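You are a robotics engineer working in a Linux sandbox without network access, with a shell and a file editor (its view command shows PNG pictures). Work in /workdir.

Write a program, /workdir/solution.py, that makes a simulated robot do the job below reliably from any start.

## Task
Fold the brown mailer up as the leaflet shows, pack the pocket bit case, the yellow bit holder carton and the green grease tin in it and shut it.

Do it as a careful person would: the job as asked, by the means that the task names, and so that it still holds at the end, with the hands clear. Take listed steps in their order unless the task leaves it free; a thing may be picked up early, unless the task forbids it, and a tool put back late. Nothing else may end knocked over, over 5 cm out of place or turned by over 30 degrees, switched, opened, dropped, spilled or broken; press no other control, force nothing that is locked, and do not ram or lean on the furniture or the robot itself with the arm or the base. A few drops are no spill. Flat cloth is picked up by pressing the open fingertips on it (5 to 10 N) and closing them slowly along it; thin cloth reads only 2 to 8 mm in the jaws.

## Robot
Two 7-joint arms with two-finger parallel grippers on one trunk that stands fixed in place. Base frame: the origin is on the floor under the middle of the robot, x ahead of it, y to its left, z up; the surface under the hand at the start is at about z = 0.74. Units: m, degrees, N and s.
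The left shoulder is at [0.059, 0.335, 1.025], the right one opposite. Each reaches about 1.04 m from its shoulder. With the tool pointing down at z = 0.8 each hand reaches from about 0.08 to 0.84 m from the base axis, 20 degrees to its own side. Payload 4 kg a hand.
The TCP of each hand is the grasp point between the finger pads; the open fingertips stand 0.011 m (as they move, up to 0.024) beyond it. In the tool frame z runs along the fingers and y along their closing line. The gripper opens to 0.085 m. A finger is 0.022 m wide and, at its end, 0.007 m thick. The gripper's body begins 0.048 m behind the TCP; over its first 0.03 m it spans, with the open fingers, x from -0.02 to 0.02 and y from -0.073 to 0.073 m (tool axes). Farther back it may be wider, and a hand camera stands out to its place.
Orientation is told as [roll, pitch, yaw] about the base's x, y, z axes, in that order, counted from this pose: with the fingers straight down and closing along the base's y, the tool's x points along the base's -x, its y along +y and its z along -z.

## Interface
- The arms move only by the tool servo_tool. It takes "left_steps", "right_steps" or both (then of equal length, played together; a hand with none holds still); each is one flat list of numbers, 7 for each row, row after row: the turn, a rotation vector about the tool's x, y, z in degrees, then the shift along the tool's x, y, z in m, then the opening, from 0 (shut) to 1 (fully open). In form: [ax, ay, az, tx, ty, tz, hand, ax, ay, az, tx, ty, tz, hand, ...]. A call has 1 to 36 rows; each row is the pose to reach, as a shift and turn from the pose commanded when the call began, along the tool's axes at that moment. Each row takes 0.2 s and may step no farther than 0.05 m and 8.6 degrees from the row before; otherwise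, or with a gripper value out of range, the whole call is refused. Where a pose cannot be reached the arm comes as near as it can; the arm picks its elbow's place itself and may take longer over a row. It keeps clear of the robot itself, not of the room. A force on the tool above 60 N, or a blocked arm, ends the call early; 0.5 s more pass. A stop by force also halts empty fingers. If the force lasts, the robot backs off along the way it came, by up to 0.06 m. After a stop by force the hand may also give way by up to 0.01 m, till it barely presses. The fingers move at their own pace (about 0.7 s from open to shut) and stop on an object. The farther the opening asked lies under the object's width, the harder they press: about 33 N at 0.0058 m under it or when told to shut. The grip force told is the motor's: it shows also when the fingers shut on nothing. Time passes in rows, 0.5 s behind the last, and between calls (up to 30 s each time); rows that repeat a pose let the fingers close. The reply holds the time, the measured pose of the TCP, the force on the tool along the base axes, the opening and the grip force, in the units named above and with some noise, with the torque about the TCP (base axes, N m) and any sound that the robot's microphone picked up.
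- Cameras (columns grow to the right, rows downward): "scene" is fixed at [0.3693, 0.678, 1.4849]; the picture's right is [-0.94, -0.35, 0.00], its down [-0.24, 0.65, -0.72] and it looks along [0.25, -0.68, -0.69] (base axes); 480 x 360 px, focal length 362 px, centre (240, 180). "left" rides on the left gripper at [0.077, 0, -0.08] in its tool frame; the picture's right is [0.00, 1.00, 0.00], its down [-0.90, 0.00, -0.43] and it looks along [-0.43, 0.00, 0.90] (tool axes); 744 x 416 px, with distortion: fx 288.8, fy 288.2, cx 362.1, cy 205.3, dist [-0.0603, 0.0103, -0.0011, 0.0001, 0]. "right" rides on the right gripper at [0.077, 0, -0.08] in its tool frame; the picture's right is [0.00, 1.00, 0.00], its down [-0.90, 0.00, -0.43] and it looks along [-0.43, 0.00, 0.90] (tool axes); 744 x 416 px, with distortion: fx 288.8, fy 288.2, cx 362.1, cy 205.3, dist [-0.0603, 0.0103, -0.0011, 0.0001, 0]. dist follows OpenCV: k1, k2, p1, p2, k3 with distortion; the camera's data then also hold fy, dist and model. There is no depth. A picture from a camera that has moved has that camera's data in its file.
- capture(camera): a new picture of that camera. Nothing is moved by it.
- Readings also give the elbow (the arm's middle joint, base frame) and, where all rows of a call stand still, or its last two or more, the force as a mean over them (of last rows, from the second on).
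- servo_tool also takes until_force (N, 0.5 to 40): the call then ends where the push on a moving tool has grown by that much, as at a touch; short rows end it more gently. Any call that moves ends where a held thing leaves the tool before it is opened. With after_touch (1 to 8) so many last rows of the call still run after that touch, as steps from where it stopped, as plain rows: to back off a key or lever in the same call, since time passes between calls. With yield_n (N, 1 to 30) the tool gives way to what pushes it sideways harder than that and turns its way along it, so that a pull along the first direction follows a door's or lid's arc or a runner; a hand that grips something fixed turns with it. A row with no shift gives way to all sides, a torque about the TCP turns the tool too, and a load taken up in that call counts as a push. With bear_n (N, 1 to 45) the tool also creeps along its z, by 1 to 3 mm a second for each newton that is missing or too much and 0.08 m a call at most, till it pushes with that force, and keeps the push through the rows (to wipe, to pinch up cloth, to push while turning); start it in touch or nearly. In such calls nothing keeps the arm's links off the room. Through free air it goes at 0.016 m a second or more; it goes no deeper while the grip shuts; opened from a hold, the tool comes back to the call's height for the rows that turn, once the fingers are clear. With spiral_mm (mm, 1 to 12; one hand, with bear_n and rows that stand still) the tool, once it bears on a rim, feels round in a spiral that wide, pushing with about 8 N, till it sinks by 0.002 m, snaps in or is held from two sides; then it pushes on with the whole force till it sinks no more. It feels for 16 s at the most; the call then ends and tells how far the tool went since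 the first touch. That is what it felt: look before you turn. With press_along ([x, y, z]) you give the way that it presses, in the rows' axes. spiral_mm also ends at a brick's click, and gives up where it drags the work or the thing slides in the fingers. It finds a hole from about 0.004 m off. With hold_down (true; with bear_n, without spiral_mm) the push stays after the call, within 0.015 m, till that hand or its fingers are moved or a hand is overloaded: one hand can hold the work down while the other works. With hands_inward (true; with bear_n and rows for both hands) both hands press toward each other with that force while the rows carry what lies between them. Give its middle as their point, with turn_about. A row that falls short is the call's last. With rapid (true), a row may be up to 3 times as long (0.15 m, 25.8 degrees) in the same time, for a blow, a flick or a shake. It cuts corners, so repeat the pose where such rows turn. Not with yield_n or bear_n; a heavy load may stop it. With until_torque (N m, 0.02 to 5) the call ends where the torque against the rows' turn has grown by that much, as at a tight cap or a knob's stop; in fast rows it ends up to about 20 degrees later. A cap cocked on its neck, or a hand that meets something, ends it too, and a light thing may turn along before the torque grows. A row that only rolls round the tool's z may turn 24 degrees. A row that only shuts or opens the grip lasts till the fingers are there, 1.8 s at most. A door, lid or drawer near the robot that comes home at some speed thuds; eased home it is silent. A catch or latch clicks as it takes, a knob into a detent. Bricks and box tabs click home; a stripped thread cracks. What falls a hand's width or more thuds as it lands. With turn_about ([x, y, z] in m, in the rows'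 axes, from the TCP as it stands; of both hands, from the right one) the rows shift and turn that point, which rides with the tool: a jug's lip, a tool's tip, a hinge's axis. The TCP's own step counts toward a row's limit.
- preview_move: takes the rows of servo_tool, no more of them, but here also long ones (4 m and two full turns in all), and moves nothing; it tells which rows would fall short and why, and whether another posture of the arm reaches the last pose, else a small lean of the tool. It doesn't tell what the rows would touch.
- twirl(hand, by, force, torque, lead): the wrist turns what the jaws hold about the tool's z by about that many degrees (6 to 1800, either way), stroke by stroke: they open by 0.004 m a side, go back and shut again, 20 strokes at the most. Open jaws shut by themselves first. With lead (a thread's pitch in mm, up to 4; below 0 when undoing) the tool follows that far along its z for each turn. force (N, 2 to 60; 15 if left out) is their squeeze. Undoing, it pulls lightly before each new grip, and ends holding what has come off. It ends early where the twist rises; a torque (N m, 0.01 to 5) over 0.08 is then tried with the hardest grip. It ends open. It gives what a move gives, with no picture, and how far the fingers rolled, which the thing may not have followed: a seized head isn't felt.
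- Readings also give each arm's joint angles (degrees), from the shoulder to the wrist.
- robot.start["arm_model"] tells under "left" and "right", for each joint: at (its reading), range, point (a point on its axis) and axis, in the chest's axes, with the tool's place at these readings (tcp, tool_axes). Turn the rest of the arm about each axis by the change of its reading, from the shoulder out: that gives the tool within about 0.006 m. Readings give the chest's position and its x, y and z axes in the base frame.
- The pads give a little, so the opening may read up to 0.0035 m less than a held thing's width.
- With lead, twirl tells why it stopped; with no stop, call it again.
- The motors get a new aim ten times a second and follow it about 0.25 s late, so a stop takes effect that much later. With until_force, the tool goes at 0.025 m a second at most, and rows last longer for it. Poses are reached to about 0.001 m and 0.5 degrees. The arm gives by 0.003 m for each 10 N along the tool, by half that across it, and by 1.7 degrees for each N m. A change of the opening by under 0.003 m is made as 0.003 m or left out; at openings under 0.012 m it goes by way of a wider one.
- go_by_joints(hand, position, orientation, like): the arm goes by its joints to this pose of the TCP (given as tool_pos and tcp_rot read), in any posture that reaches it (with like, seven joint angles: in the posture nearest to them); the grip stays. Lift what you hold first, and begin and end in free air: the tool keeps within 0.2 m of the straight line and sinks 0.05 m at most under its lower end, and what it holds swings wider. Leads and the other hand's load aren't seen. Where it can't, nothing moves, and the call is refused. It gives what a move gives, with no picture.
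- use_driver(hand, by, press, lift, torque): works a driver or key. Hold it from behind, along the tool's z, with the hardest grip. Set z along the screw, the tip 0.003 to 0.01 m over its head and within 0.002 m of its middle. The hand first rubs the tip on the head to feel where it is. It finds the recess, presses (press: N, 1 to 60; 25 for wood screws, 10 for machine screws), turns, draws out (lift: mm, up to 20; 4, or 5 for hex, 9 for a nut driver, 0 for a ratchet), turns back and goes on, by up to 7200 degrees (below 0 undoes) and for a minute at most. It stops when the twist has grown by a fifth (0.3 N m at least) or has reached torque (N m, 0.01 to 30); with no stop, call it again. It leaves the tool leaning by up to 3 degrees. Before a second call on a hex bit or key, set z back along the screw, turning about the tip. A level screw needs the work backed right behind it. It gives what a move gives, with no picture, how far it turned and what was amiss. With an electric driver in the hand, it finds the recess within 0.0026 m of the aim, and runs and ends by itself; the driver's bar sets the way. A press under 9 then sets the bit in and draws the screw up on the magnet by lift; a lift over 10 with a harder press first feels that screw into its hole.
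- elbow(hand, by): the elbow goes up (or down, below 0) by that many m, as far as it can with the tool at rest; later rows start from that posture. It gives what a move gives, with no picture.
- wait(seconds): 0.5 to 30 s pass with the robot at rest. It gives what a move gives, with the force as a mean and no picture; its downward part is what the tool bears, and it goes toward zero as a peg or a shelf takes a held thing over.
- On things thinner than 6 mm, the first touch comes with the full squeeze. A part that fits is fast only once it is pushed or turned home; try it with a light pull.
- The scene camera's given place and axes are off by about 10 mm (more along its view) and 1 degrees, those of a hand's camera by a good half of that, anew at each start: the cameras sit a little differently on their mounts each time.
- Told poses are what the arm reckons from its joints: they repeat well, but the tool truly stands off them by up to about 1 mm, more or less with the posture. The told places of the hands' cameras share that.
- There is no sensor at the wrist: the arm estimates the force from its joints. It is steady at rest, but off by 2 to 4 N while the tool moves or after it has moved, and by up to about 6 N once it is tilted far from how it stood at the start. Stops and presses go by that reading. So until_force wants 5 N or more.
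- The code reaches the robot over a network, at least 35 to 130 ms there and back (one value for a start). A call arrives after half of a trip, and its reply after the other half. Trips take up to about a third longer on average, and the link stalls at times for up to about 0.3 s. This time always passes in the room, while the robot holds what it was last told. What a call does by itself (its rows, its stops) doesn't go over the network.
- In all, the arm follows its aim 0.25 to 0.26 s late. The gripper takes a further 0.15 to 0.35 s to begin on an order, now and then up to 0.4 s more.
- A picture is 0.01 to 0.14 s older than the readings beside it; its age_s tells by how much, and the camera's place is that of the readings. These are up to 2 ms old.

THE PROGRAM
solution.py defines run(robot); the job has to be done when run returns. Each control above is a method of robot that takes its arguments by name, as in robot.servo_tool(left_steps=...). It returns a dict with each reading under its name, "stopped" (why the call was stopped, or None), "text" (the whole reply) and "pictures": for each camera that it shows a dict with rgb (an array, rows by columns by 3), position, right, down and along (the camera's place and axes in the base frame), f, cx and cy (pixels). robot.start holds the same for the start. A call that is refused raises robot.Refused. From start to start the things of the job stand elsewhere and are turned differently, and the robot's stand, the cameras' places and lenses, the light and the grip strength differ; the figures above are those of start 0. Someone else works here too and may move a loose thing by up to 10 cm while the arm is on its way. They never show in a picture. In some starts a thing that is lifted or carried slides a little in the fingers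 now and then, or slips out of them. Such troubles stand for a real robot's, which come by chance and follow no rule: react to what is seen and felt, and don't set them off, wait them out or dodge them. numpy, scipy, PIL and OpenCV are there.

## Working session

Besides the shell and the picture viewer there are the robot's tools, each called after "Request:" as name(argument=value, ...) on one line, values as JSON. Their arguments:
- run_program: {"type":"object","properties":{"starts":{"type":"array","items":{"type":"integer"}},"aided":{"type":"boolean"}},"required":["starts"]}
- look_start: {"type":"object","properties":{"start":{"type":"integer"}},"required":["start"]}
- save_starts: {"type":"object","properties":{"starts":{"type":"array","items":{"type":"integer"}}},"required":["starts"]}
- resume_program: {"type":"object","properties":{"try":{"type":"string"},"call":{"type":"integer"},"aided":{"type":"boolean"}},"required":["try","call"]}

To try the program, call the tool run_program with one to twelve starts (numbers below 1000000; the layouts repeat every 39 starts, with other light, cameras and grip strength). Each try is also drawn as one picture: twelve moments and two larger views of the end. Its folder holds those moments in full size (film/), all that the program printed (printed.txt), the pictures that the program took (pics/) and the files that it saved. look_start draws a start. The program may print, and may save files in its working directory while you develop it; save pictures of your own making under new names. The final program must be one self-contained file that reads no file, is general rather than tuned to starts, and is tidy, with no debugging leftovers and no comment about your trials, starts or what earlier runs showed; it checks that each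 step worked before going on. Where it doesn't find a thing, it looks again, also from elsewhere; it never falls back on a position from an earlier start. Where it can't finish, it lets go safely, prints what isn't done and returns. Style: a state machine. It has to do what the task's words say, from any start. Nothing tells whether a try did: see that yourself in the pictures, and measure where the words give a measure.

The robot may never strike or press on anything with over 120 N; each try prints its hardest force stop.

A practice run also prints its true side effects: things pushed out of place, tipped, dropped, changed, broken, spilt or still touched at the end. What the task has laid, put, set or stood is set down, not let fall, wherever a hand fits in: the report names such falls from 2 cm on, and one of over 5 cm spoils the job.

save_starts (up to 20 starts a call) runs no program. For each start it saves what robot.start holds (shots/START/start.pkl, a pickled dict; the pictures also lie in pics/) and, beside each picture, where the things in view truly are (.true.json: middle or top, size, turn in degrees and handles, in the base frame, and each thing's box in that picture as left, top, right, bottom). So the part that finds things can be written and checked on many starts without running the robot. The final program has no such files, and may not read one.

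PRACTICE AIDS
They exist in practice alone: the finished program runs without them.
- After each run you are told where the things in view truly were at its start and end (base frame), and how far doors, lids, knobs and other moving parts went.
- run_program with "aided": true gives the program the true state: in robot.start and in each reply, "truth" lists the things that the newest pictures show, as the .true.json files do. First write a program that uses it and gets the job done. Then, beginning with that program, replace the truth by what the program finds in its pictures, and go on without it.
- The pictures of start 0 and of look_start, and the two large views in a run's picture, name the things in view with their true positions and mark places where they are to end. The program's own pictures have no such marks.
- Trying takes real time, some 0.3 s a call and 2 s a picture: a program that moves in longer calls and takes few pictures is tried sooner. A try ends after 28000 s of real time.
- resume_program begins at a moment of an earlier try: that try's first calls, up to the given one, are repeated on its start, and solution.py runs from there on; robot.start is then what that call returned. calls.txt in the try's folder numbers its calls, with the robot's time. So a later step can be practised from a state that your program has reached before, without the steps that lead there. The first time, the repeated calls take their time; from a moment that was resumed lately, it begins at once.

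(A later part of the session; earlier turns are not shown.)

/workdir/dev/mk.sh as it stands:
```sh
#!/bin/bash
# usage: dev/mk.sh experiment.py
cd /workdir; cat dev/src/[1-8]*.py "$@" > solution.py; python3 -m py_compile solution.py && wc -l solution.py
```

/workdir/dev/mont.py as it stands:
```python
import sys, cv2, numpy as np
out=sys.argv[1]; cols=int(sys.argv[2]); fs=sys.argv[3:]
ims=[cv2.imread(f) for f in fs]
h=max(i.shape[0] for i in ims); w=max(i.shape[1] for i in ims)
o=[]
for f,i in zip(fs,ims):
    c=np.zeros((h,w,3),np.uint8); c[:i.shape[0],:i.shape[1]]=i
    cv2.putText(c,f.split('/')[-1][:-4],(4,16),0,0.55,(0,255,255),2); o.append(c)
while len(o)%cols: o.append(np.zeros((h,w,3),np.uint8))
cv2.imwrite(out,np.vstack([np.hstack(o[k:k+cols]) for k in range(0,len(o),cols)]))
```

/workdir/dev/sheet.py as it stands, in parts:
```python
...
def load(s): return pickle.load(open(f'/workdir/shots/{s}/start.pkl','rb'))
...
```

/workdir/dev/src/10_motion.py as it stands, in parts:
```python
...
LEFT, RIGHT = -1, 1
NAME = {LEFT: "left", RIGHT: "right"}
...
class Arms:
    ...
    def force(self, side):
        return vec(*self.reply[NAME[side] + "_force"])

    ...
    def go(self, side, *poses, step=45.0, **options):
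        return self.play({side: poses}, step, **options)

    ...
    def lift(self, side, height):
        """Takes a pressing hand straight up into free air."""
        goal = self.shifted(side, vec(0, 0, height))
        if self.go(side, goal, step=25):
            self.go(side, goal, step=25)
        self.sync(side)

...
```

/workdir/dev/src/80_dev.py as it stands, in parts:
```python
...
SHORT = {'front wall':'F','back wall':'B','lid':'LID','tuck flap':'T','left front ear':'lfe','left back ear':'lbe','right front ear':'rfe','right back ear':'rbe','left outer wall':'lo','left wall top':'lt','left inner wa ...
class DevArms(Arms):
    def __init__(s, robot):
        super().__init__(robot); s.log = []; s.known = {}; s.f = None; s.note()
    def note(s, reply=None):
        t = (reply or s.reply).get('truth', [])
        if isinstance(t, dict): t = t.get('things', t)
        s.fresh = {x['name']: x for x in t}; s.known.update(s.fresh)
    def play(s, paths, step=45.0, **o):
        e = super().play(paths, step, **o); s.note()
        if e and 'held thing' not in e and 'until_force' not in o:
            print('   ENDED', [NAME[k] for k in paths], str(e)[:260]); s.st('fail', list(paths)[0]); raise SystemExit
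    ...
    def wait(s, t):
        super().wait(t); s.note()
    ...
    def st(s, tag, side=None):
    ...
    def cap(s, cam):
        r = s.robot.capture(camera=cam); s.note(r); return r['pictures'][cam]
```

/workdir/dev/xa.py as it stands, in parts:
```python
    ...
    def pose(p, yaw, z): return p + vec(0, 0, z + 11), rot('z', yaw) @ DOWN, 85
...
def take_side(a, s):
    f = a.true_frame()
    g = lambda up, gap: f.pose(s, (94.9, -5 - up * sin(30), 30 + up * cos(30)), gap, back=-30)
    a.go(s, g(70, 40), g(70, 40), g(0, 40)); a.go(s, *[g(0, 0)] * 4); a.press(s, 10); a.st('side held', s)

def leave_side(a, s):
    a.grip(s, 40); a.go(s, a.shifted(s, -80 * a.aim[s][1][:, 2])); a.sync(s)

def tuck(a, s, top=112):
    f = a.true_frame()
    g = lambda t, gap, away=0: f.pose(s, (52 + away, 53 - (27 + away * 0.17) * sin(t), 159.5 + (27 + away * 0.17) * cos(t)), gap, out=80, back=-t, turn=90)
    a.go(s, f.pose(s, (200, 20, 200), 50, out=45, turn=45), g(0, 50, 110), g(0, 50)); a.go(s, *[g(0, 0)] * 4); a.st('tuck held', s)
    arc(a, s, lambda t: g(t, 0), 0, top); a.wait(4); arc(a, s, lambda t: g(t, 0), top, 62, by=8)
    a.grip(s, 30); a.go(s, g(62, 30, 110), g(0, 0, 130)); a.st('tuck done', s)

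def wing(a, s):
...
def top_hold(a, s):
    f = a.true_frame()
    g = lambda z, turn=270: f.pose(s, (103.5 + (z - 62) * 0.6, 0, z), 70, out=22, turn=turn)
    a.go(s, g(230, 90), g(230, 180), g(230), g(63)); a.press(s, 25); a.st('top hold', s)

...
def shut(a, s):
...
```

Request:
resume_program(try="030_start22", call=94, aided=true)

```text
start 22: the program ran to its end; ended at 314 s after 36 calls; force stops 0; side effects: mailer flap is still touched; mailer left side is still touched; mailer left inner is still touched; picture: runs/032_start22/film.png
truly, at the start (base frame, m): brown mailer middle [0.541, -0.007, 0.741], turned -106.0 degrees; pocket bit case middle [0.654, 0.299, 0.748], turned 17.0 degrees; brown mailer inside top [0.545, -0.008, 0.743], turned -106.0 degrees; yellow bit holder carton middle [0.497, -0.328, 0.748], turned -71.0 degrees; green grease tin middle [0.611, -0.317, 0.748], turned -60.0 degrees; brown mailer left front ear middle [0.497, 0.127, 0.741], turned to -0.0 degrees (shut 90.0, open 0.0); brown mailer left outer wall middle [0.576, 0.115, 0.741], turned to -0.0 degrees (shut 90.0, open 0.0); brown mailer left wall top middle [0.585, 0.146, 0.741], turned to -0.0 degrees (shut 90.0, open 0.0); brown mailer left inner wall middle [0.593, 0.177, 0.741], turned to -0.0 degrees (shut 90.0, open 0.0); brown mailer left back ear middle [0.649, 0.084, 0.741], turned to 0.0 degrees (shut 90.0, open 0.0); brown mailer front wall middle [0.464, 0.015, 0.741], turned to 0.0 degrees (shut 90.0, open 0.0); brown mailer back wall middle [0.619, -0.029, 0.741], turned to -0.0 degrees (shut 90.0, open 0.0); brown mailer left lid wing middle [0.724, 0.053, 0.741], turned to 0.0 degrees (shut 90.0, open 0.0); brown mailer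 right inner wall middle [0.489, -0.191, 0.741], turned to -0.0 degrees (shut 90.0, open 0.0); brown mailer right wall top middle [0.497, -0.161, 0.741], turned to -0.0 degrees (shut 90.0, open 0.0); brown mailer lid middle [0.694, -0.051, 0.741], turned to -0.0 degrees (shut 90.0, open 0.0)
truly, at the end (base frame, m): brown mailer middle [0.506, 0.0, 0.743], turned -92.0 degrees; pocket bit case middle [0.654, 0.299, 0.748], turned 17.0 degrees; brown mailer inside top [0.51, 0.0, 0.745], turned -92.0 degrees; yellow bit holder carton middle [0.497, -0.328, 0.748], turned -71.0 degrees; green grease tin middle [0.611, -0.317, 0.748], turned -60.0 degrees; brown mailer left wall top middle [0.51, 0.096, 0.799], turned to 94.2 degrees (shut 90.0, open 0.0); brown mailer left front ear middle [0.48, 0.097, 0.769], turned to 89.4 degrees (shut 90.0, open 0.0); brown mailer left inner wall middle [0.509, 0.093, 0.771], turned to 86.3 degrees (shut 90.0, open 0.0); brown mailer left outer wall middle [0.51, 0.099, 0.771], turned to 89.6 degrees (shut 90.0, open 0.0); brown mailer left back ear middle [0.539, 0.095, 0.77], turned to 89.4 degrees (shut 90.0, open 0.0); brown mailer right lid wing middle [0.558, -0.108, 0.854], turned to 0.0 degrees (shut 90.0, open 0.0); brown mailer tuck flap middle [0.541, 0.002, 0.892], turned to 113.3 degrees (shut 90.0, open 0.0); brown mailer lid middle [0.562, 0.001, 0.851], turned to -2.2 degrees (shut 90.0, open 0.0); brown mailer left lid wing middle [0.566, 0.109, 0.849], turned to 0.1 degrees (shut 90.0, open 0.0); brown mailer right wall top middle [0.503, -0.094, 0.803], turned to 92.6 degrees (shut 90.0, open 0.0); brown mailer front wall middle [0.455, 0.003, 0.772], turned to 89.4 degrees (shut 90.0, open 0.0)
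truly, parts that move: brown mailer left front ear turns from 90 (shut) to 0 (open) degrees: -0 at the start, -69.3 to 149.5 on the way, 89.4 at the end; brown mailer left outer wall turns from 90 (shut) to 0 (open) degrees: -0 at the start, -0 to 90.4 on the way, 89.6 at the end; brown mailer left wall top turns from 90 (shut) to 0 (open) degrees: -0 at the start, -0 to 94.2 on the way, 94.2 at the end; brown mailer left inner wall turns from 90 (shut) to 0 (open) degrees: -0 at the start, -0 to 109.7 on the way, 86.3 at the end; brown mailer left back ear turns from 90 (shut) to 0 (open) degrees: 0 at the start, -1.2 to 138.3 on the way, 89.4 at the end; brown mailer front wall turns from 90 (shut) to 0 (open) degrees: 0 at the start, -1.4 to 158.2 on the way, 89.4 at the end; brown mailer back wall turns from 90 (shut) to 0 (open) degrees: -0 at the start, -0.7 to 94 on the way, 89.3 at the end; brown mailer left lid wing turns from 90 (shut) to 0 (open) degrees: 0 at the start, -0.4 to 0.7 on the way, 0.1 at the end
[0] roll t=240 r tip [ 90 -13 44] g22 F[2 2 3] m=[-1 -0 1] 0 0 | F=88 B~89 LID=2 lfe~85 lbe=76 rfe=89 rbe=89 ro=88 rt=92 ri=48
[1] roll t=245 r tip [ 89 -14 23] g22 F[-1 1 5] m=[-1 -0 1] 0 0 | F=88 B=89 LID=2 lfe~85 lbe=76 rfe=89 rbe=89 ro=89 rt=98 ri=62
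[2] pinch t=248 r tip [ 95 -13 23] g9 F[-0 1 6] m=[-1 -0 1] 0 0 | F=88 B~89 LID=2 lfe~85 lbe=76 rfe=90 rbe=90 ro=90 rt=71 ri=109
[3] pinch t=248 r tip [ 95 -13 23] g9 F[-0 1 6] m=[-1 -0 1] 0 0 | F=88 B~89 LID=2 lfe~85 lbe=76 rfe=90 rbe=90 ro=90 rt=71 ri=109
[4] over t=253 r tip [ 95 -13 64] g0 F[2 0 2] m=[0 0 2] 0 0 | F=88 B~89 LID=2 lfe~85 lbe=76 rfe=89 rbe=90 ro=90 rt=78 ri=101
   SOUND ['heard: click']
[5] pressed t=254 r tip [ 93 -13 60] g0 F[ 3 -4 18] m=[0 0 1] 0 0 | F=88 B~89 LID=2 lfe~85 lbe=76 rfe=90 rbe=90 ro=90 rt=92 ri=88
[6] side held t=261 r tip [95 -5 30] g10 F[ 4 -3 9] m=[-1 -0 1] 0 0 | F=89 B~89 LID=2 lfe~85 lbe=76 rfe=90 rbe=90 ro=90 rt=92 ri=88
[7] roll t=276 l tip [-89 -15 39] g22 F[0 0 2] m=[1 1 1] 0 0 | F~89 B~90 lfe=89 lbe=89 rfe=90 rbe=90 lo=89 lt=82 li=67 ro=90 rt=93 ri=88
[8] roll t=280 l tip [-88 -15 19] g22 F[ 2 -0 6] m=[1 1 1] 0 0 | F~89 B~90 lfe=89 lbe=89 rfe=90 rbe=90 lo=89 lt=94 li=68 ro=90 rt=93 ri=88
[9] pinch t=284 l tip [-95 -15 19] g9 F[ 0 -0 8] m=[1 1 1] 0 0 | F~89 B~90 lfe=90 lbe=90 rfe=90 rbe=90 lo=90 lt=70 li=110 ro=90 rt=93 ri=88
[10] pinch t=284 l tip [-95 -15 19] g9 F[ 0 -0 8] m=[1 1 1] 0 0 | F~89 B~90 lfe=90 lbe=90 rfe=90 rbe=90 lo=90 lt=70 li=110 ro=90 rt=93 ri=88
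   SOUND ['heard: click']
[11] over t=289 l tip [-95 -15 61] g0 F[-1 -3 5] m=[-1 -0 1] 0 0 | F~89 B~90 lfe=90 lbe=90 rfe=90 rbe=89 lo=90 lt=82 li=98 ro=90 rt=93 ri=87
[12] pressed t=291 l tip [-94 -15 60] g0 F[-2 -6 18] m=[-1 -0 1] 0 0 | F~89 B~90 lfe=90 lbe=90 rfe=90 rbe=89 lo=90 lt=93 li=86 ro=90 rt=93 ri=87
[13] side held t=299 l tip [-95 -4 30] g10 F[-2 -4 10] m=[1 0 1] 0 0 | F~89 B~90 lfe=90 lbe=90 rfe=89 rbe=89 lo=90 lt=94 li=87 ro=90 rt=94 ri=87
[14] tuck held t=309 r tip [ 53 53 187] g3 F[ 4 1 -1] m=[1 0 2] 0 0 | F=89 B=89 lfe=89 lbe=89 rfe~89 rbe~89 lo=90 lt=94 li=87 ro~90 rt~93 ri~87
   ENDED ['right'] stopped in row 20 (right hand): the arm was blocked (upper arm on something outside); the commanded pose is now the measured one
[15] fail t=314 r tip [ 56 31 153] g3 F[-2 0 -1] m=[ 7 -2 4] 0 1 | F=89 B~89 LID=-2 T=113 lfe=89 lbe=89 rfe~89 rbe~89 lo=90 lt=94 li=86 ro~90 rt=93 ri~87
```

View /workdir/runs/032_start22/film.png

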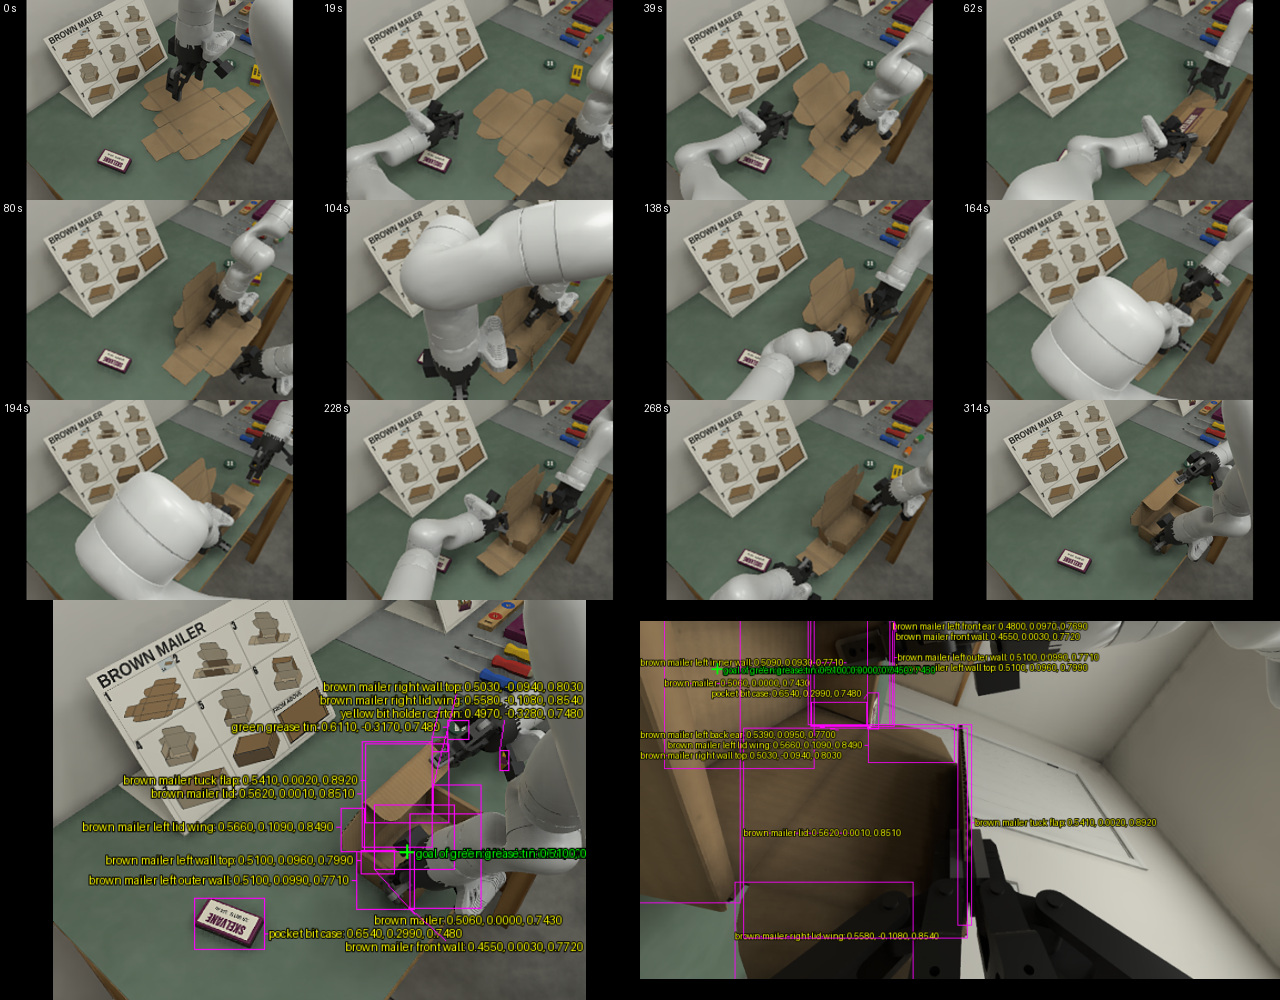

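```bash
cd /workdir; tail -12 runs/032_start22/calls.txt; cat dev/kin.py; python3 -c "
import pickle
l=pickle.load(open('runs/032_start22/log.pkl','rb'))
for e in l[::1]: print(e['tag'], e['q'])
"
```

```text
119 290.9 s servo_tool
120 292.5 s servo_tool
121 293.5 s servo_tool
122 295.9 s servo_tool
123 297.3 s servo_tool
124 299.1 s servo_tool
125 300.3 s servo_tool
126 301.5 s servo_tool
127 303.9 s servo_tool
128 307.7 s servo_tool
129 309.1 s servo_tool
130 314.1 s servo_tool
import numpy as np
from scipy.spatial.transform import Rotation as Rot
def _rod(a, t):
    K = np.array([[0, -a[2], a[1]], [a[2], 0, -a[0]], [-a[1], a[0], 0]])
    return np.eye(3) + np.sin(t) * K + (1 - np.cos(t)) * K @ K
class Kin:
    def __init__(s, start, h):
        m = start['arm_model'][h]; c = np.array(start['chest position'])
        s.at = np.array(m['at']); s.lim = np.array(m['range']); s.pt = np.array(m['point']) + c
        s.ax = np.array(m['axis']); s.ax /= np.linalg.norm(s.ax, axis=1)[:, None]
        s.tcp = np.array(m['tcp']) + c; s.R = np.array(m['tool_axes']).T
    def fk(s, q):
        R = np.eye(3); t = np.zeros(3); P = []; A = []
        for a, p, d in zip(s.ax, s.pt, np.radians(np.array(q) - s.at)):
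            P.append(R @ p + t); A.append(R @ a)
            r = _rod(a, d); t = t + R @ (p - r @ p); R = R @ r
        return R @ s.tcp + t, R @ s.R, np.array(P), np.array(A)
    def ik(s, p, R, q, it=60, centre=0.0, margin=0.0):
        q = np.array(q, float)
        mid = s.lim.mean(1); half = (s.lim[:, 1] - s.lim[:, 0]) / 2
        for _ in range(it):
            x, X, P, A = s.fk(q)
            e = np.r_[p - x, 0.3 * Rot.from_matrix(R @ X.T).as_rotvec()]
            if np.linalg.norm(e) < 2e-4 and not centre: break
            J = np.vstack([np.cross(A, x - P).T, 0.3 * A.T])
            Ji = J.T @ np.linalg.inv(J @ J.T + 1e-4 * np.eye(6))
            u = (q - mid) / half
            dq = Ji @ e - centre * (np.eye(7) - Ji @ J) @ (u ** 7)
            q = np.clip(q + np.degrees(dq * min(1, 0.3 / max(np.abs(dq).max(), 1e-9))), s.lim[:, 0] + margin, s.lim[:, 1] - margin)
        x, X, P, A = s.fk(q)
        return q, np.linalg.norm(np.r_[p - x, 0.3 * Rot.from_matrix(R @ X.T).as_rotvec()])
roll {-1: [-36.8, 73.4, -62.6, 93.0, -2.2, 37.9, 98.0], 1: [-3.1, 56.9, -59.5, 94.3, 54.6, 61.8, 105.2]}
roll {-1: [-36.8, 73.4, -62.6, 92.9, -2.2, 38.0, 97.9], 1: [-2.3, 58.8, -57.8, 94.8, 56.2, 59.8, 104.1]}
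pinch {-1: [-36.8, 73.5, -62.6, 92.9, -2.2, 37.9, 98.0], 1: [-2.8, 58.3, -57.6, 95.4, 56.4, 59.7, 104.1]}
pinch {-1: [-36.8, 73.5, -62.6, 92.9, -2.2, 37.9, 98.0], 1: [-2.8, 58.3, -57.6, 95.4, 56.4, 59.7, 104.1]}
over {-1: [-36.9, 73.5, -62.7, 93.1, -2.2, 37.7, 98.0], 1: [-4.2, 54.9, -60.5, 93.8, 52.1, 63.5, 107.2]}
pressed {-1: [-36.9, 73.5, -62.7, 93.1, -2.2, 37.7, 98.1], 1: [-3.9, 55.1, -60.0, 94.1, 52.6, 62.7, 106.8]}
side held {-1: [-36.9, 73.5, -62.6, 93.1, -2.2, 37.8, 98.0], 1: [20.5, 43.3, -30.9, 121.4, 98.2, 40.7, 47.1]}
roll {-1: [-1.8, 54.0, -52.5, 94.2, 48.9, 57.5, 114.9], 1: [21.0, 43.6, -30.7, 121.5, 99.7, 41.3, 45.5]}
roll {-1: [-1.2, 55.7, -51.0, 94.9, 50.6, 55.2, 113.8], 1: [21.0, 43.7, -30.7, 121.5, 99.7, 41.3, 45.3]}
pinch {-1: [-1.4, 55.4, -50.8, 95.3, 50.7, 55.3, 113.9], 1: [20.8, 43.6, -30.7, 121.4, 99.5, 41.0, 45.6]}
pinch {-1: [-1.4, 55.4, -50.8, 95.3, 50.7, 55.3, 113.9], 1: [20.8, 43.6, -30.7, 121.4, 99.5, 41.0, 45.6]}
over {-1: [-2.8, 51.7, -53.6, 93.8, 47.0, 59.6, 116.4], 1: [21.0, 43.8, -30.7, 121.6, 100.2, 41.2, 44.9]}
pressed {-1: [-2.6, 51.7, -53.4, 93.9, 47.2, 59.3, 116.2], 1: [21.0, 43.8, -30.7, 121.5, 100.2, 41.2, 44.9]}
side held {-1: [23.0, 40.2, -21.5, 123.6, 105.3, 31.4, 44.9], 1: [21.0, 43.8, -30.7, 121.6, 100.4, 41.2, 44.7]}
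tuck held {-1: [23.0, 40.7, -21.7, 123.8, 107.2, 32.4, 42.9], 1: [-42.2, 86.0, -75.6, 96.0, -5.8, 34.4, 101.2]}
fail {-1: [22.8, 41.0, -22.3, 123.8, 108.5, 32.3, 41.6], 1: [-50.5, 122.1, -94.7, 107.2, 51.2, 28.6, 175.4]}
```

```bash
cd /workdir
python3 - <<'E'
s=open('dev/xa.py').read()
s=s.replace("gap, out=80, back=-t, turn=90)","gap, out=80, back=-t, turn=270)")
s=s.replace("a.go(s, f.pose(s, (200, 20, 200), 50, out=45, turn=45), g(0, 50, 110), g(0, 50))","a.go(s, f.pose(s, (220, 0, 200), 50, out=35, turn=160), f.pose(s, (200, 30, 210), 50, out=45, turn=270), g(0, 50, 110), g(0, 50))")
s=s.replace("a.go(s, g(62, 30, 110), g(0, 0, 130)); a.st('tuck done', s)","a.go(s, g(62, 30, 110), f.pose(s, (220, 20, 200), 0, out=45, turn=200), f.pose(s, (220, 60, 170), 0, out=55, turn=90)); a.st('tuck done', s)")
open('dev/xa.py','w').write(s)
s=open('dev/src/80_dev.py').read()
s=s.replace("""F{(s.force(side) @ f.axes).round(0)}\"""","""F{(s.force(side) @ f.axes).round(0)} e{1000 * s.reply[NAME[side] + '_elbow'][2]:.0f}\"""")
s=s.replace("""if 'brown mailer ' + k in s.known and abs(s.known['brown mailer '+k]['now']) > 1.5)""","""if 'brown mailer ' + k in s.known and abs(s.known['brown mailer '+k]['now']) > 1.5 and v not in s.hide)""")
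s=s.replace("class DevArms(Arms):\n","class DevArms(Arms):\n    hide = ()\n")
open('dev/src/80_dev.py','w').write(s)
E
cat > dev/x3.py <<'E'
def run(robot):
    a = DevArms(robot); a.hide = 'lfe lbe rfe rbe lo lt li ro rt ri'.split()
    aside = lambda s: a.go(s, a.f.pose(s, (220, -40, 170), 40, out=35, turn=45))
    tuck(a, RIGHT); wing(a, RIGHT); a.cap('right'); aside(RIGHT); leave_side(a, LEFT); aside(LEFT); take_side(a, RIGHT); wing(a, LEFT); aside(LEFT); a.cap('scene')
    leave_side(a, RIGHT); aside(RIGHT); top_hold(a, LEFT); shut(a, RIGHT); a.cap('right'); a.lift(LEFT, 60); a.wait(10); a.st('end')
E
dev/mk.sh dev/xa.py dev/x3.py
```

```text
355 solution.py
```

Request:
resume_program(try="032_start22", call=127, aided=true)

```text
start 22: the program ran to its end; ended at 438 s after 48 calls; force stops 0; side effects: none; picture: runs/033_start22/film.png
truly, at the start (base frame, m): brown mailer middle [0.541, -0.007, 0.741], turned -106.0 degrees; pocket bit case middle [0.654, 0.299, 0.748], turned 17.0 degrees; brown mailer inside top [0.545, -0.008, 0.743], turned -106.0 degrees; yellow bit holder carton middle [0.497, -0.328, 0.748], turned -71.0 degrees; green grease tin middle [0.611, -0.317, 0.748], turned -60.0 degrees; brown mailer left front ear middle [0.497, 0.127, 0.741], turned to -0.0 degrees (shut 90.0, open 0.0); brown mailer left outer wall middle [0.576, 0.115, 0.741], turned to -0.0 degrees (shut 90.0, open 0.0); brown mailer left wall top middle [0.585, 0.146, 0.741], turned to -0.0 degrees (shut 90.0, open 0.0); brown mailer left inner wall middle [0.593, 0.177, 0.741], turned to -0.0 degrees (shut 90.0, open 0.0); brown mailer left back ear middle [0.649, 0.084, 0.741], turned to 0.0 degrees (shut 90.0, open 0.0); brown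 mailer front wall middle [0.464, 0.015, 0.741], turned to 0.0 degrees (shut 90.0, open 0.0); brown mailer back wall middle [0.619, -0.029, 0.741], turned to -0.0 degrees (shut 90.0, open 0.0); brown mailer left lid wing middle [0.724, 0.053, 0.741], turned to 0.0 degrees (shut 90.0, open 0.0); brown mailer right inner wall middle [0.489, -0.191, 0.741], turned to -0.0 degrees (shut 90.0, open 0.0); brown mailer right wall top middle [0.497, -0.161, 0.741], turned to -0.0 degrees (shut 90.0, open 0.0); brown mailer lid middle [0.694, -0.051, 0.741], turned to -0.0 degrees (shut 90.0, open 0.0)
truly, at the end (base frame, m): brown mailer middle [0.508, 0.009, 0.741], turned -92.0 degrees; pocket bit case middle [0.654, 0.299, 0.748], turned 17.0 degrees; brown mailer inside top [0.512, 0.009, 0.743], turned -92.0 degrees; yellow bit holder carton middle [0.497, -0.328, 0.748], turned -71.0 degrees; green grease tin middle [0.611, -0.317, 0.748], turned -60.0 degrees; brown mailer left wall top middle [0.511, 0.104, 0.799], turned to 93.3 degrees (shut 90.0, open 0.0); brown mailer lid middle [0.508, 0.009, 0.797], turned to 91.4 degrees (shut 90.0, open 0.0); brown mailer left lid wing middle [0.512, 0.092, 0.776], turned to 100.2 degrees (shut 90.0, open 0.0); brown mailer right wall top middle [0.505, -0.086, 0.799], turned to 92.9 degrees (shut 90.0, open 0.0); brown mailer left outer wall middle [0.511, 0.108, 0.771], turned to 89.5 degrees (shut 90.0, open 0.0); brown mailer front wall middle [0.456, 0.011, 0.77], turned to 89.2 degrees (shut 90.0, open 0.0); brown mailer tuck flap middle [0.459, 0.011, 0.769], turned to 88.1 degrees (shut 90.0, open 0.0); brown mailer left front ear middle [0.482, 0.105, 0.769], turned to 89.4 degrees (shut 90.0, open 0.0); brown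 mailer right front ear middle [0.475, -0.085, 0.769], turned to 89.4 degrees (shut 90.0, open 0.0); brown mailer right inner wall middle [0.505, -0.082, 0.771], turned to 86.4 degrees (shut 90.0, open 0.0); brown mailer right outer wall middle [0.504, -0.089, 0.771], turned to 89.5 degrees (shut 90.0, open 0.0)
truly, parts that move: brown mailer left front ear turns from 90 (shut) to 0 (open) degrees: -0 at the start, -0 to 90 on the way, 89.4 at the end; brown mailer left outer wall turns from 90 (shut) to 0 (open) degrees: -0 at the start, -0 to 90.4 on the way, 89.5 at the end; brown mailer left wall top turns from 90 (shut) to 0 (open) degrees: -0 at the start, -0 to 94.9 on the way, 93.3 at the end; brown mailer left inner wall turns from 90 (shut) to 0 (open) degrees: -0 at the start, -0 to 109.7 on the way, 86 at the end; brown mailer left back ear turns from 90 (shut) to 0 (open) degrees: 0 at the start, 0 to 90 on the way, 89.4 at the end; brown mailer front wall turns from 90 (shut) to 0 (open) degrees: 0 at the start, 0 to 89.6 on the way, 89.2 at the end; brown mailer back wall turns from 90 (shut) to 0 (open) degrees: -0 at the start, -0 to 91.3 on the way, 91.3 at the end; brown mailer left lid wing turns from 90 (shut) to 0 (open) degrees: 0 at the start, -0.2 to 172 on the way, 100.2 at the end
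112 t=319 r tip [ 52 28 150] g3 F[3 1 1] e1033 m=[1 0 2] 0 0 | F=89 B~89 T=112
[2] 62 t=327 r tip [ 53 30 172] g3 F[ 3 2 -1] e1149 m=[1 0 2] 0 0 | F=90 B=89 T=63
[3] tuck done t=333 r tip [220 61 169] g0 F[ 4 3 -1] e1237 m=[ 1 -1 2] 0 0 | F=90 B=89 T=63
[4] 90 t=339 r tip [ 91 40 114] g45 F[ 7 4 -0] e1034 m=[-1 -1 3] 0 1 | F~90 B~89 T~63 rw=83
[5] 145 t=341 r tip [ 60 48 113] g34 F[ 7 2 -0] e1030 m=[-2 1 3] 1 1 | F~90 B~89 T~63 rw=141
[6] wing pinch t=344 r tip [ 54 51 114] g7 F[ 5 -0 1] e1031 m=[-2 -0 2] 0 0 | F~90 B~89 T=63 rw=172
[7] wing pinch t=347 r tip [ 54 51 114] g7 F[ 5 -0 1] e1031 m=[-2 -0 2] 0 0 | F~90 B~89 T=63 rw=172
[8] wing done t=351 r tip [190 40 113] g45 F[4 4 1] e1046 m=[-1 -0 2] 0 0 | F=90 B=90 T~63 rw=101
[9] side held t=366 r tip [94 -4 30] g10 F[ 1 3 11] e1352 m=[-1 1 2] 0 0 | F=90 B=90 T=63 rw=100
[10] 90 t=372 l tip [-91 41 113] g45 F[-4 0 -3] e1025 m=[-1 -0 4] 0 1 | F~90 B~90 T~63 lw=85 rw=100
[11] 145 t=375 l tip [-59 48 113] g34 F[-2 -3 -3] e1021 m=[-0 2 3] 0 1 | F~90 B~90 T~63 lw=141 rw=100
[12] wing pinch t=378 l tip [-54 51 113] g7 F[-3 -3 -2] e1021 m=[-0 1 3] 0 1 | F~90 B~90 T=63 lw=172 rw=100
[13] wing pinch t=381 l tip [-53 51 113] g7 F[-2 -3 -3] e1021 m=[-0 1 3] 0 1 | F~90 B~90 T=63 lw=172 rw=100
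[14] wing done t=385 l tip [-188  40 113] g45 F[-0 -2 -4] e1030 m=[-2 1 2] 0 0 | F=90 B=90 T~63 lw=100 rw=100
[15] top hold t=402 l tip [-102  2  58] g73 F[-2 -4 25] e1341 m=[0 0 2] 0 0 | F=90 B=90 T=63 lw=100 rw=100
[16] v t=408 r tip [ 40 37 150] g30 F[ 1 -0 4] e1325 m=[0 0 1] 0 0 | F=90 B=90 LID=2 T=108 lw=100 rw=100
[17] 18 t=410 r tip [ 40 14 139] g30 F[-0 3 5] e1334 m=[0 0 1] 0 0 | F=90 B=91 LID=14 T=109 lw=100 rw=100
[18] 35 t=412 r tip [ 41 -6 123] g32 F[3 3 4] e1363 m=[0 0 1] 0 0 | F~90 B=91 LID=31 T=110 lw=100 rw=100
[19] 55 t=415 r tip [ 40 -22 97] g36 F[0 1 6] e1380 m=[0 0 1] 0 0 | F=90 B~91 LID=51 T=110 lw=100 rw=100
[20] 68 t=418 r tip [ 40 -24 77] g42 F[ 3 -2 3] e1373 m=[0 0 1] 0 0 | F=90 B~91 LID=65 T=109 lw=100 rw=100
[21] let tuck go t=420 r tip [ 40 -41 89] g55 F[4 2 5] e1336 m=[0 0 1] 0 0 | F=89 B~91 LID=64 T=105 lw=100 rw=100
[22] 88 t=422 r tip [ 40 -47 66] g55 F[1 1 3] e1328 m=[0 0 1] 0 0 | F=89 B~91 LID=85 T=95 lw=100 rw=100
[23] shut t=424 r tip [ 40 -44 56] g56 F[ 5 3 11] e1325 m=[0 0 1] 0 0 | F=89 B~91 LID=91 T=88 lw=100 rw=100
[24] free t=425 r tip [ 40 -46 109] g55 F[ 1 -0 -0] e1345 m=[0 0 2] 0 0 | F=89 B~91 LID=91 T=88 lw=100 rw=100
[25] end t=438 m=[0 0 1] 0 0 | F=89 B~91 LID=91 T=88 lw=100 rw=100
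```

View /workdir/runs/033_start22/film.png

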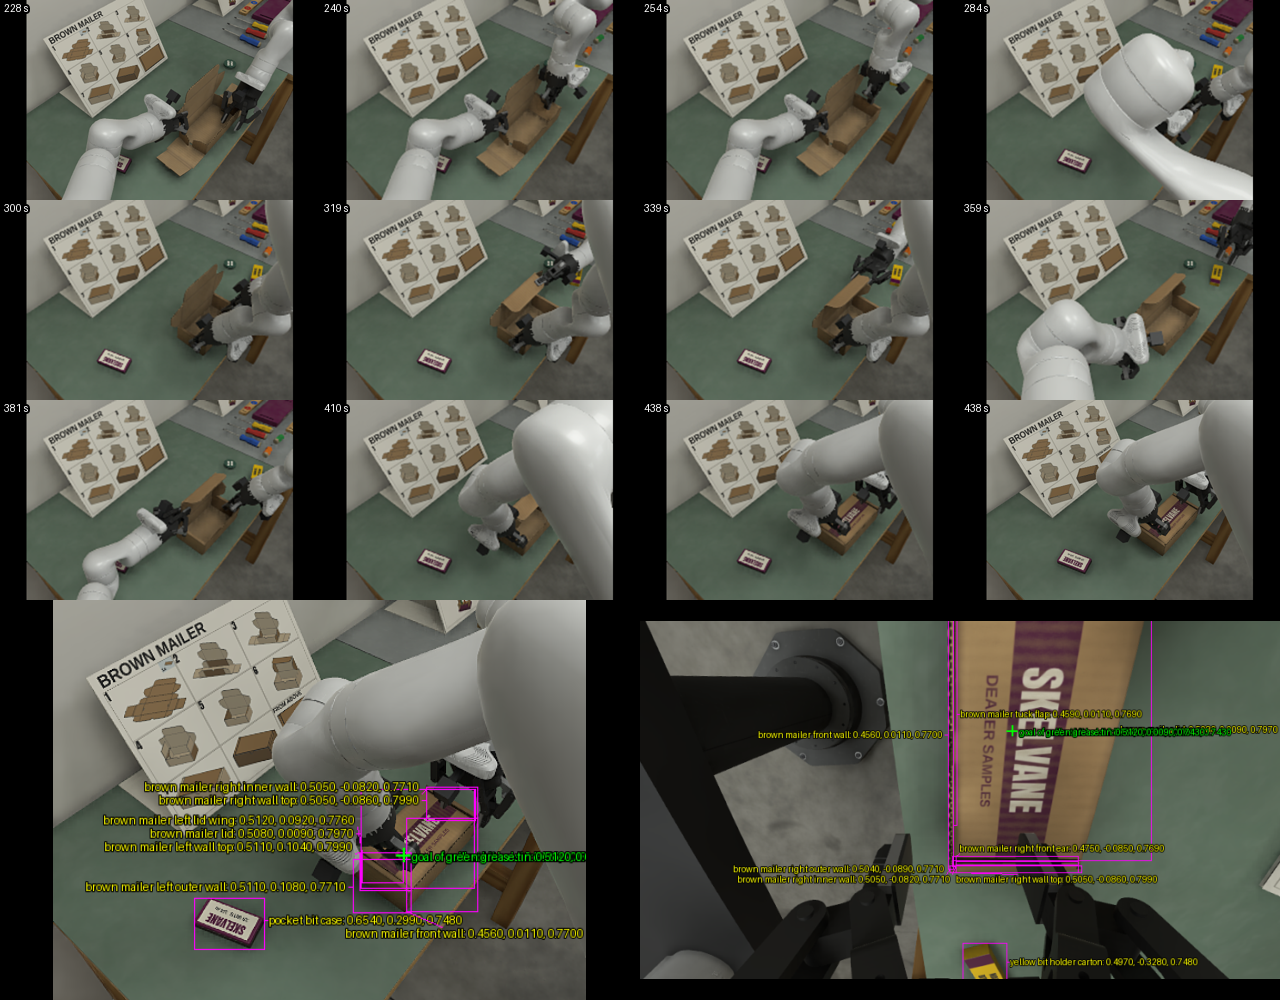

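```bash
cd /workdir
cp dev/xa.py dev/xa_033.py; grep -i sound runs/033_start22/printed.txt; python3 dev/mont.py view/m.png 2 runs/033_start22/pics/*.png
```

```text
(no output)
```

```bash
cd /workdir; python3 - <<'E'
import json,numpy as np
L=json.load(open('dev/layouts.json'))
print(type(L), L[0] if isinstance(L,list) else list(L.items())[0])
E
cat dev/layouts.py | head -50
```

```text
<class 'dict'> ('0', {'edge': 0.45, 'm': [0.589, 0.017, -85.0], 'items': {'pocket bit case': [0.532, 0.337, -11.0], 'yellow bit holder carton': [0.712, -0.355, 133.0], 'green grease tin': [0.851, -0.303, -95.0]}})
import pickle, json, glob, numpy as np, cv2, sys
sys.path.insert(0,'dev'); from cam import *
half=[(0,-109),(118,-108),(142,-91),(142,-54),(98,-53),(156,-53),(219,-46),(219,46),(156,53),(98,53),(142,54),(142,91),(118,108),(95,110),(112,122),(137,155),(137,186),(87,203),(83,210),(83,245),(65,261),(0,261)]
OUT=np.array(half+[(-x,y) for x,y in half[::-1]],float)
tiles=[]; info={}
for s in range(39):
    th={}
    for f in glob.glob(f'shots/{s}/pics/*.true.json'):
        for t in json.load(open(f))['things']: th[t['name']]=t
    xs=np.arange(0.15,1.05,0.003); ys=np.arange(0.75,-0.75,-0.003)
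    X=np.stack(np.meshgrid(ys,xs[::-1]),-1); G=np.dstack([X[...,1],X[...,0],np.full(X.shape[:2],0.74)])
    ims=[]
    for h in ('left','right'):
        p=loadpic(glob.glob(f'shots/{s}/pics/*{h}.png')[0]); ims.append(warp(p,G))
    im=np.where((G[...,1]>-0.03)[...,None],ims[0],ims[1]); im=np.ascontiguousarray(im[:,:,::-1])
    g=(im[...,1].astype(int)>im[...,2]+6)&(im[...,1].astype(int)>im[...,0]+2)
    rows=g.sum(1); edge=xs[::-1][np.where(rows>60)[0].max()]; e=round(edge/0.05)*0.05
    px=lambda x,y:(int((0.75-y)/0.003),int((xs[-1]-x)/0.003))
    m=th['brown mailer']
    P=np.array([px(e+0.035+y/1000,-x/1000) for x,y in OUT]); cv2.polylines(im,[P],True,(0,0,255),1)
    cv2.putText(im,f"{s} e={edge:.3f}",(5,20),0,0.7,(0,255,255),2); tiles.append(cv2.resize(im,None,fx=0.64,fy=0.64,interpolation=cv2.INTER_AREA))
    info[s]=dict(edge=e,m=m['centre'][:2]+[m['yaw']],items={k:th[k]['centre'][:2]+[th[k]['yaw']] for k in ('pocket bit case','yellow bit holder carton','green grease tin') if k in th})
json.dump(info,open('dev/layouts.json','w'))
while len(tiles)%6: tiles.append(tiles[0]*0)
cv2.imwrite('view/layouts.png',np.vstack([np.hstack(tiles[k:k+6]) for k in range(0,len(tiles),6)]))
```

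View /workdir/view/layouts.png

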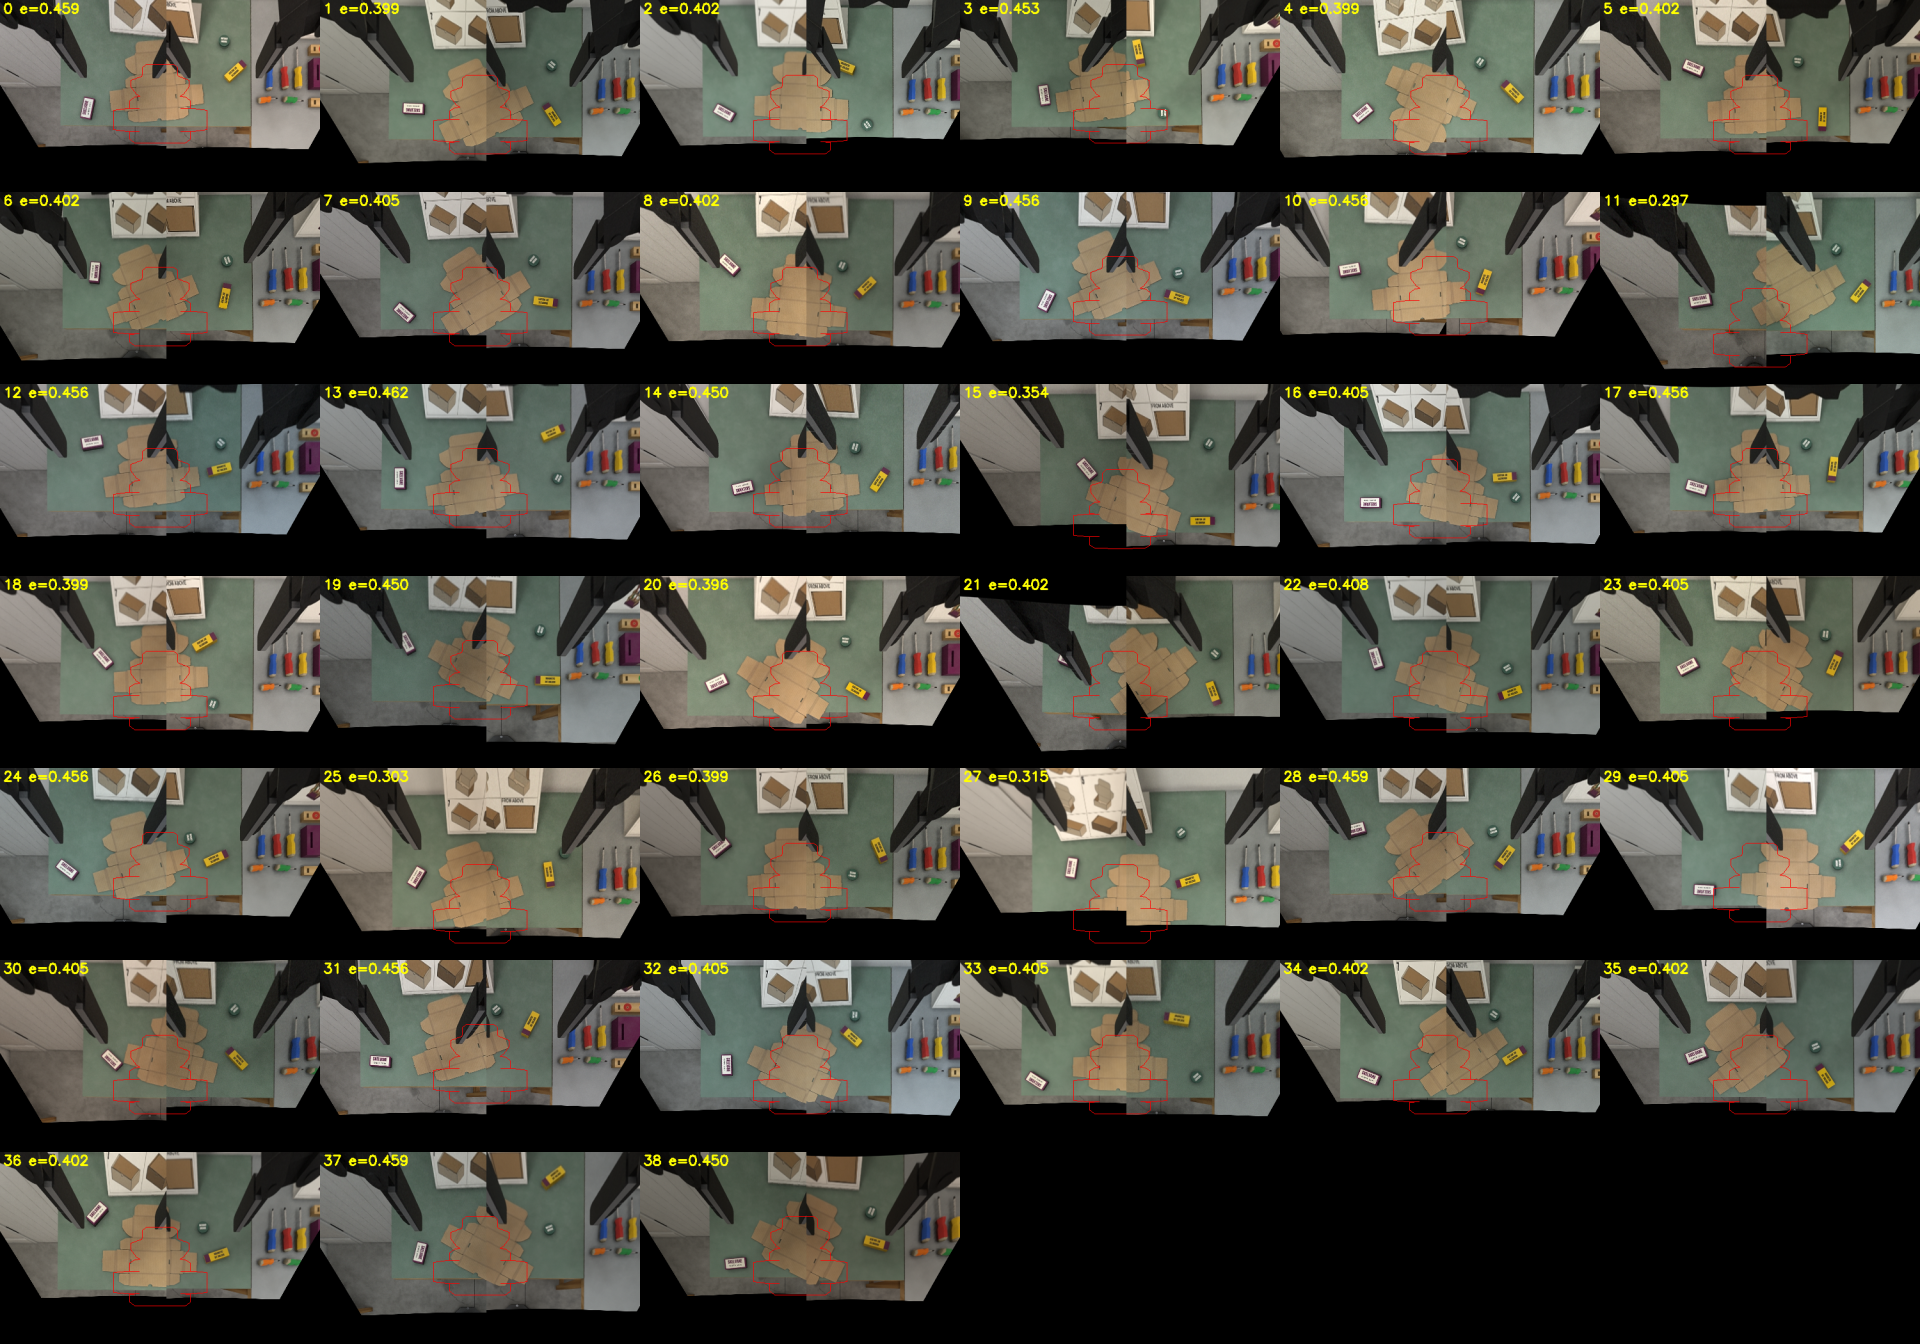

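```bash
cd /workdir; python3 - <<'E'
import json,numpy as np
L=json.load(open('dev/layouts.json'))
for k,v in L.items():
    e=v['edge'] if k!='11' else .4
    print(k, int(e*1000), 'm', [int(round(v['m'][0]*1000)),int(round(v['m'][1]*1000)),int(v['m'][2])], *[f"{n.split()[-1]} {p[0]*1000:.0f},{p[1]*1000:.0f},{p[2]:.0f}" + ('*' if np.hypot(*p[:2])>0.82 else '') for n,p in v['items'].items()])
E
python3 - <<'E'
import json,glob
S=set()
for f in glob.glob('/workdir/shots/*/pics/*.true.json'):
    for t in json.load(open(f))['things']:
        if 'size' in t: S.add((t['name'],tuple(t['size'])))
print(sorted(S))
E
```

```text
0 450 m [589, 17, -85] case 532,337,-11 carton 712,-355,133 tin 851,-303,-95*
1 400 m [518, -30, -65] case 543,299,88 carton 510,-333,-147 tin 740,-332,51
2 400 m [545, 2, -91] case 517,359,-120 carton 738,-197,-112 tin 467,-307,-146
3 450 m [600, 86, -82] case 603,362,-171 carton 787,-91,10 tin 511,-199,-178
4 400 m [613, 48, 66] case 520,367,-51 carton 609,-330,-135 tin 738,-187,145
5 400 m [537, 25, -88] case 727,310,-113 carton 484,-296,-2 tin 755,-185,-97
6 400 m [540, 36, -69] case 666,309,174 carton 559,-302,168 tin 717,-313,19
7 400 m [528, -25, -59] case 481,350,48 carton 533,-306,83 tin 721,-250,-40
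8 400 m [487, 11, -96] case 698,327,-133 carton 599,-297,-45 tin 699,-191,157
9 450 m [596, 27, -67] case 536,338,154 carton 552,-260,-108 tin 661,-268,104
10 450 m [559, 102, -85] case 672,423,100 carton 616,-202,-21 tin 796,-104,64
11 400 m [566, -179, -61] case 524,261,-80 carton 584,-463,142 tin 777,-351,-39*
12 450 m [591, 38, -83] case 758,310,-80 carton 646,-274,-76 tin 767,-281,-132
13 450 m [550, 40, -81] case 592,375,-179 carton 815,-342,114* tin 601,-365,153
14 450 m [552, -58, -85] case 562,260,103 carton 587,-373,147 tin 729,-263,164
15 350 m [477, -59, -109] case 637,154,-140 carton 409,-379,91 tin 761,-406,-32*
16 400 m [507, -52, -101] case 491,334,90 carton 615,-307,94 tin 519,-360,-40
17 450 m [561, -5, -85] case 553,295,-106 carton 646,-331,-7 tin 764,-207,141
18 400 m [565, -1, -88] case 661,268,-138 carton 727,-207,121 tin 448,-244,160
19 450 m [612, 33, -116] case 725,349,-151 carton 557,-316,-92 tin 783,-285,-19*
20 400 m [522, 84, -121] case 548,380,115 carton 504,-263,60 tin 737,-205,-95
21 400 m [560, -155, -55] case 636,235,68 carton 498,-438,19 tin 679,-448,48
22 400 m [541, -7, -106] case 654,299,17 carton 497,-328,-71 tin 611,-317,-60
23 400 m [567, -32, -121] case 619,332,-62 carton 630,-345,155 tin 755,-304,172
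24 450 m [568, 92, -74] case 564,428,-127 carton 621,-258,114 tin 713,-138,-170
25 300 m [436, 14, -73] case 535,298,149 carton 545,-322,8 tin 646,-394,-87
26 400 m [500, 30, -88] case 667,373,-52 carton 664,-362,24 tin 552,-239,79
27 300 m [382, -81, -91] case 579,225,-9 carton 512,-303,-73 tin 733,-273,128
28 450 m [601, 41, -55] case 747,391,105* carton 621,-301,-37 tin 738,-249,107
29 400 m [500, -129, -92] case 476,257,87 carton 688,-422,-46 tin 592,-360,-176
30 400 m [564, -47, -103] case 574,228,47 carton 579,-354,-136 tin 797,-341,-44*
31 450 m [616, 98, -73] case 568,466,-94 carton 740,-226,-27 tin 804,-71,131
32 400 m [519, 31, -114] case 554,340,-179 carton 686,-237,-132 tin 785,-255,-2*
33 400 m [539, 1, -91] case 474,387,57 carton 748,-261,-99 tin 495,-348,132
34 400 m [572, -107, -56] case 502,328,-112 carton 596,-344,123 tin 779,-251,56
35 400 m [584, 40, -53] case 590,293,-69 carton 502,-297,-148 tin 631,-256,112
36 400 m [531, 46, -92] case 741,287,-41 carton 556,-264,-71 tin 683,-202,-87
37 450 m [566, -29, -118] case 569,277,166 carton 910,-333,-52* tin 677,-316,-67
38 450 m [582, 8, -116] case 517,292,-84 carton 616,-349,74 tin 753,-324,157
[('blue screwdriver', (0.029, 0.025, 0.2)), ('brown mailer', (0.196, 0.103, 0.003)), ('brown mailer inside', (0.152, 0.076)), ('green grease tin', (0.051, 0.051, 0.016)), ('green stubby screwdriver', (0.029, 0.025, 0.096)), ('orange stubby screwdriver', (0.029, 0.025, 0.096)), ('pocket bit case', (0.096, 0.048, 0.017)), ('red screwdriver', (0.029, 0.025, 0.2)), ('yellow bit holder carton', (0.11, 0.036, 0.016)), ('yellow screwdriver', (0.029, 0.025, 0.2))]
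```

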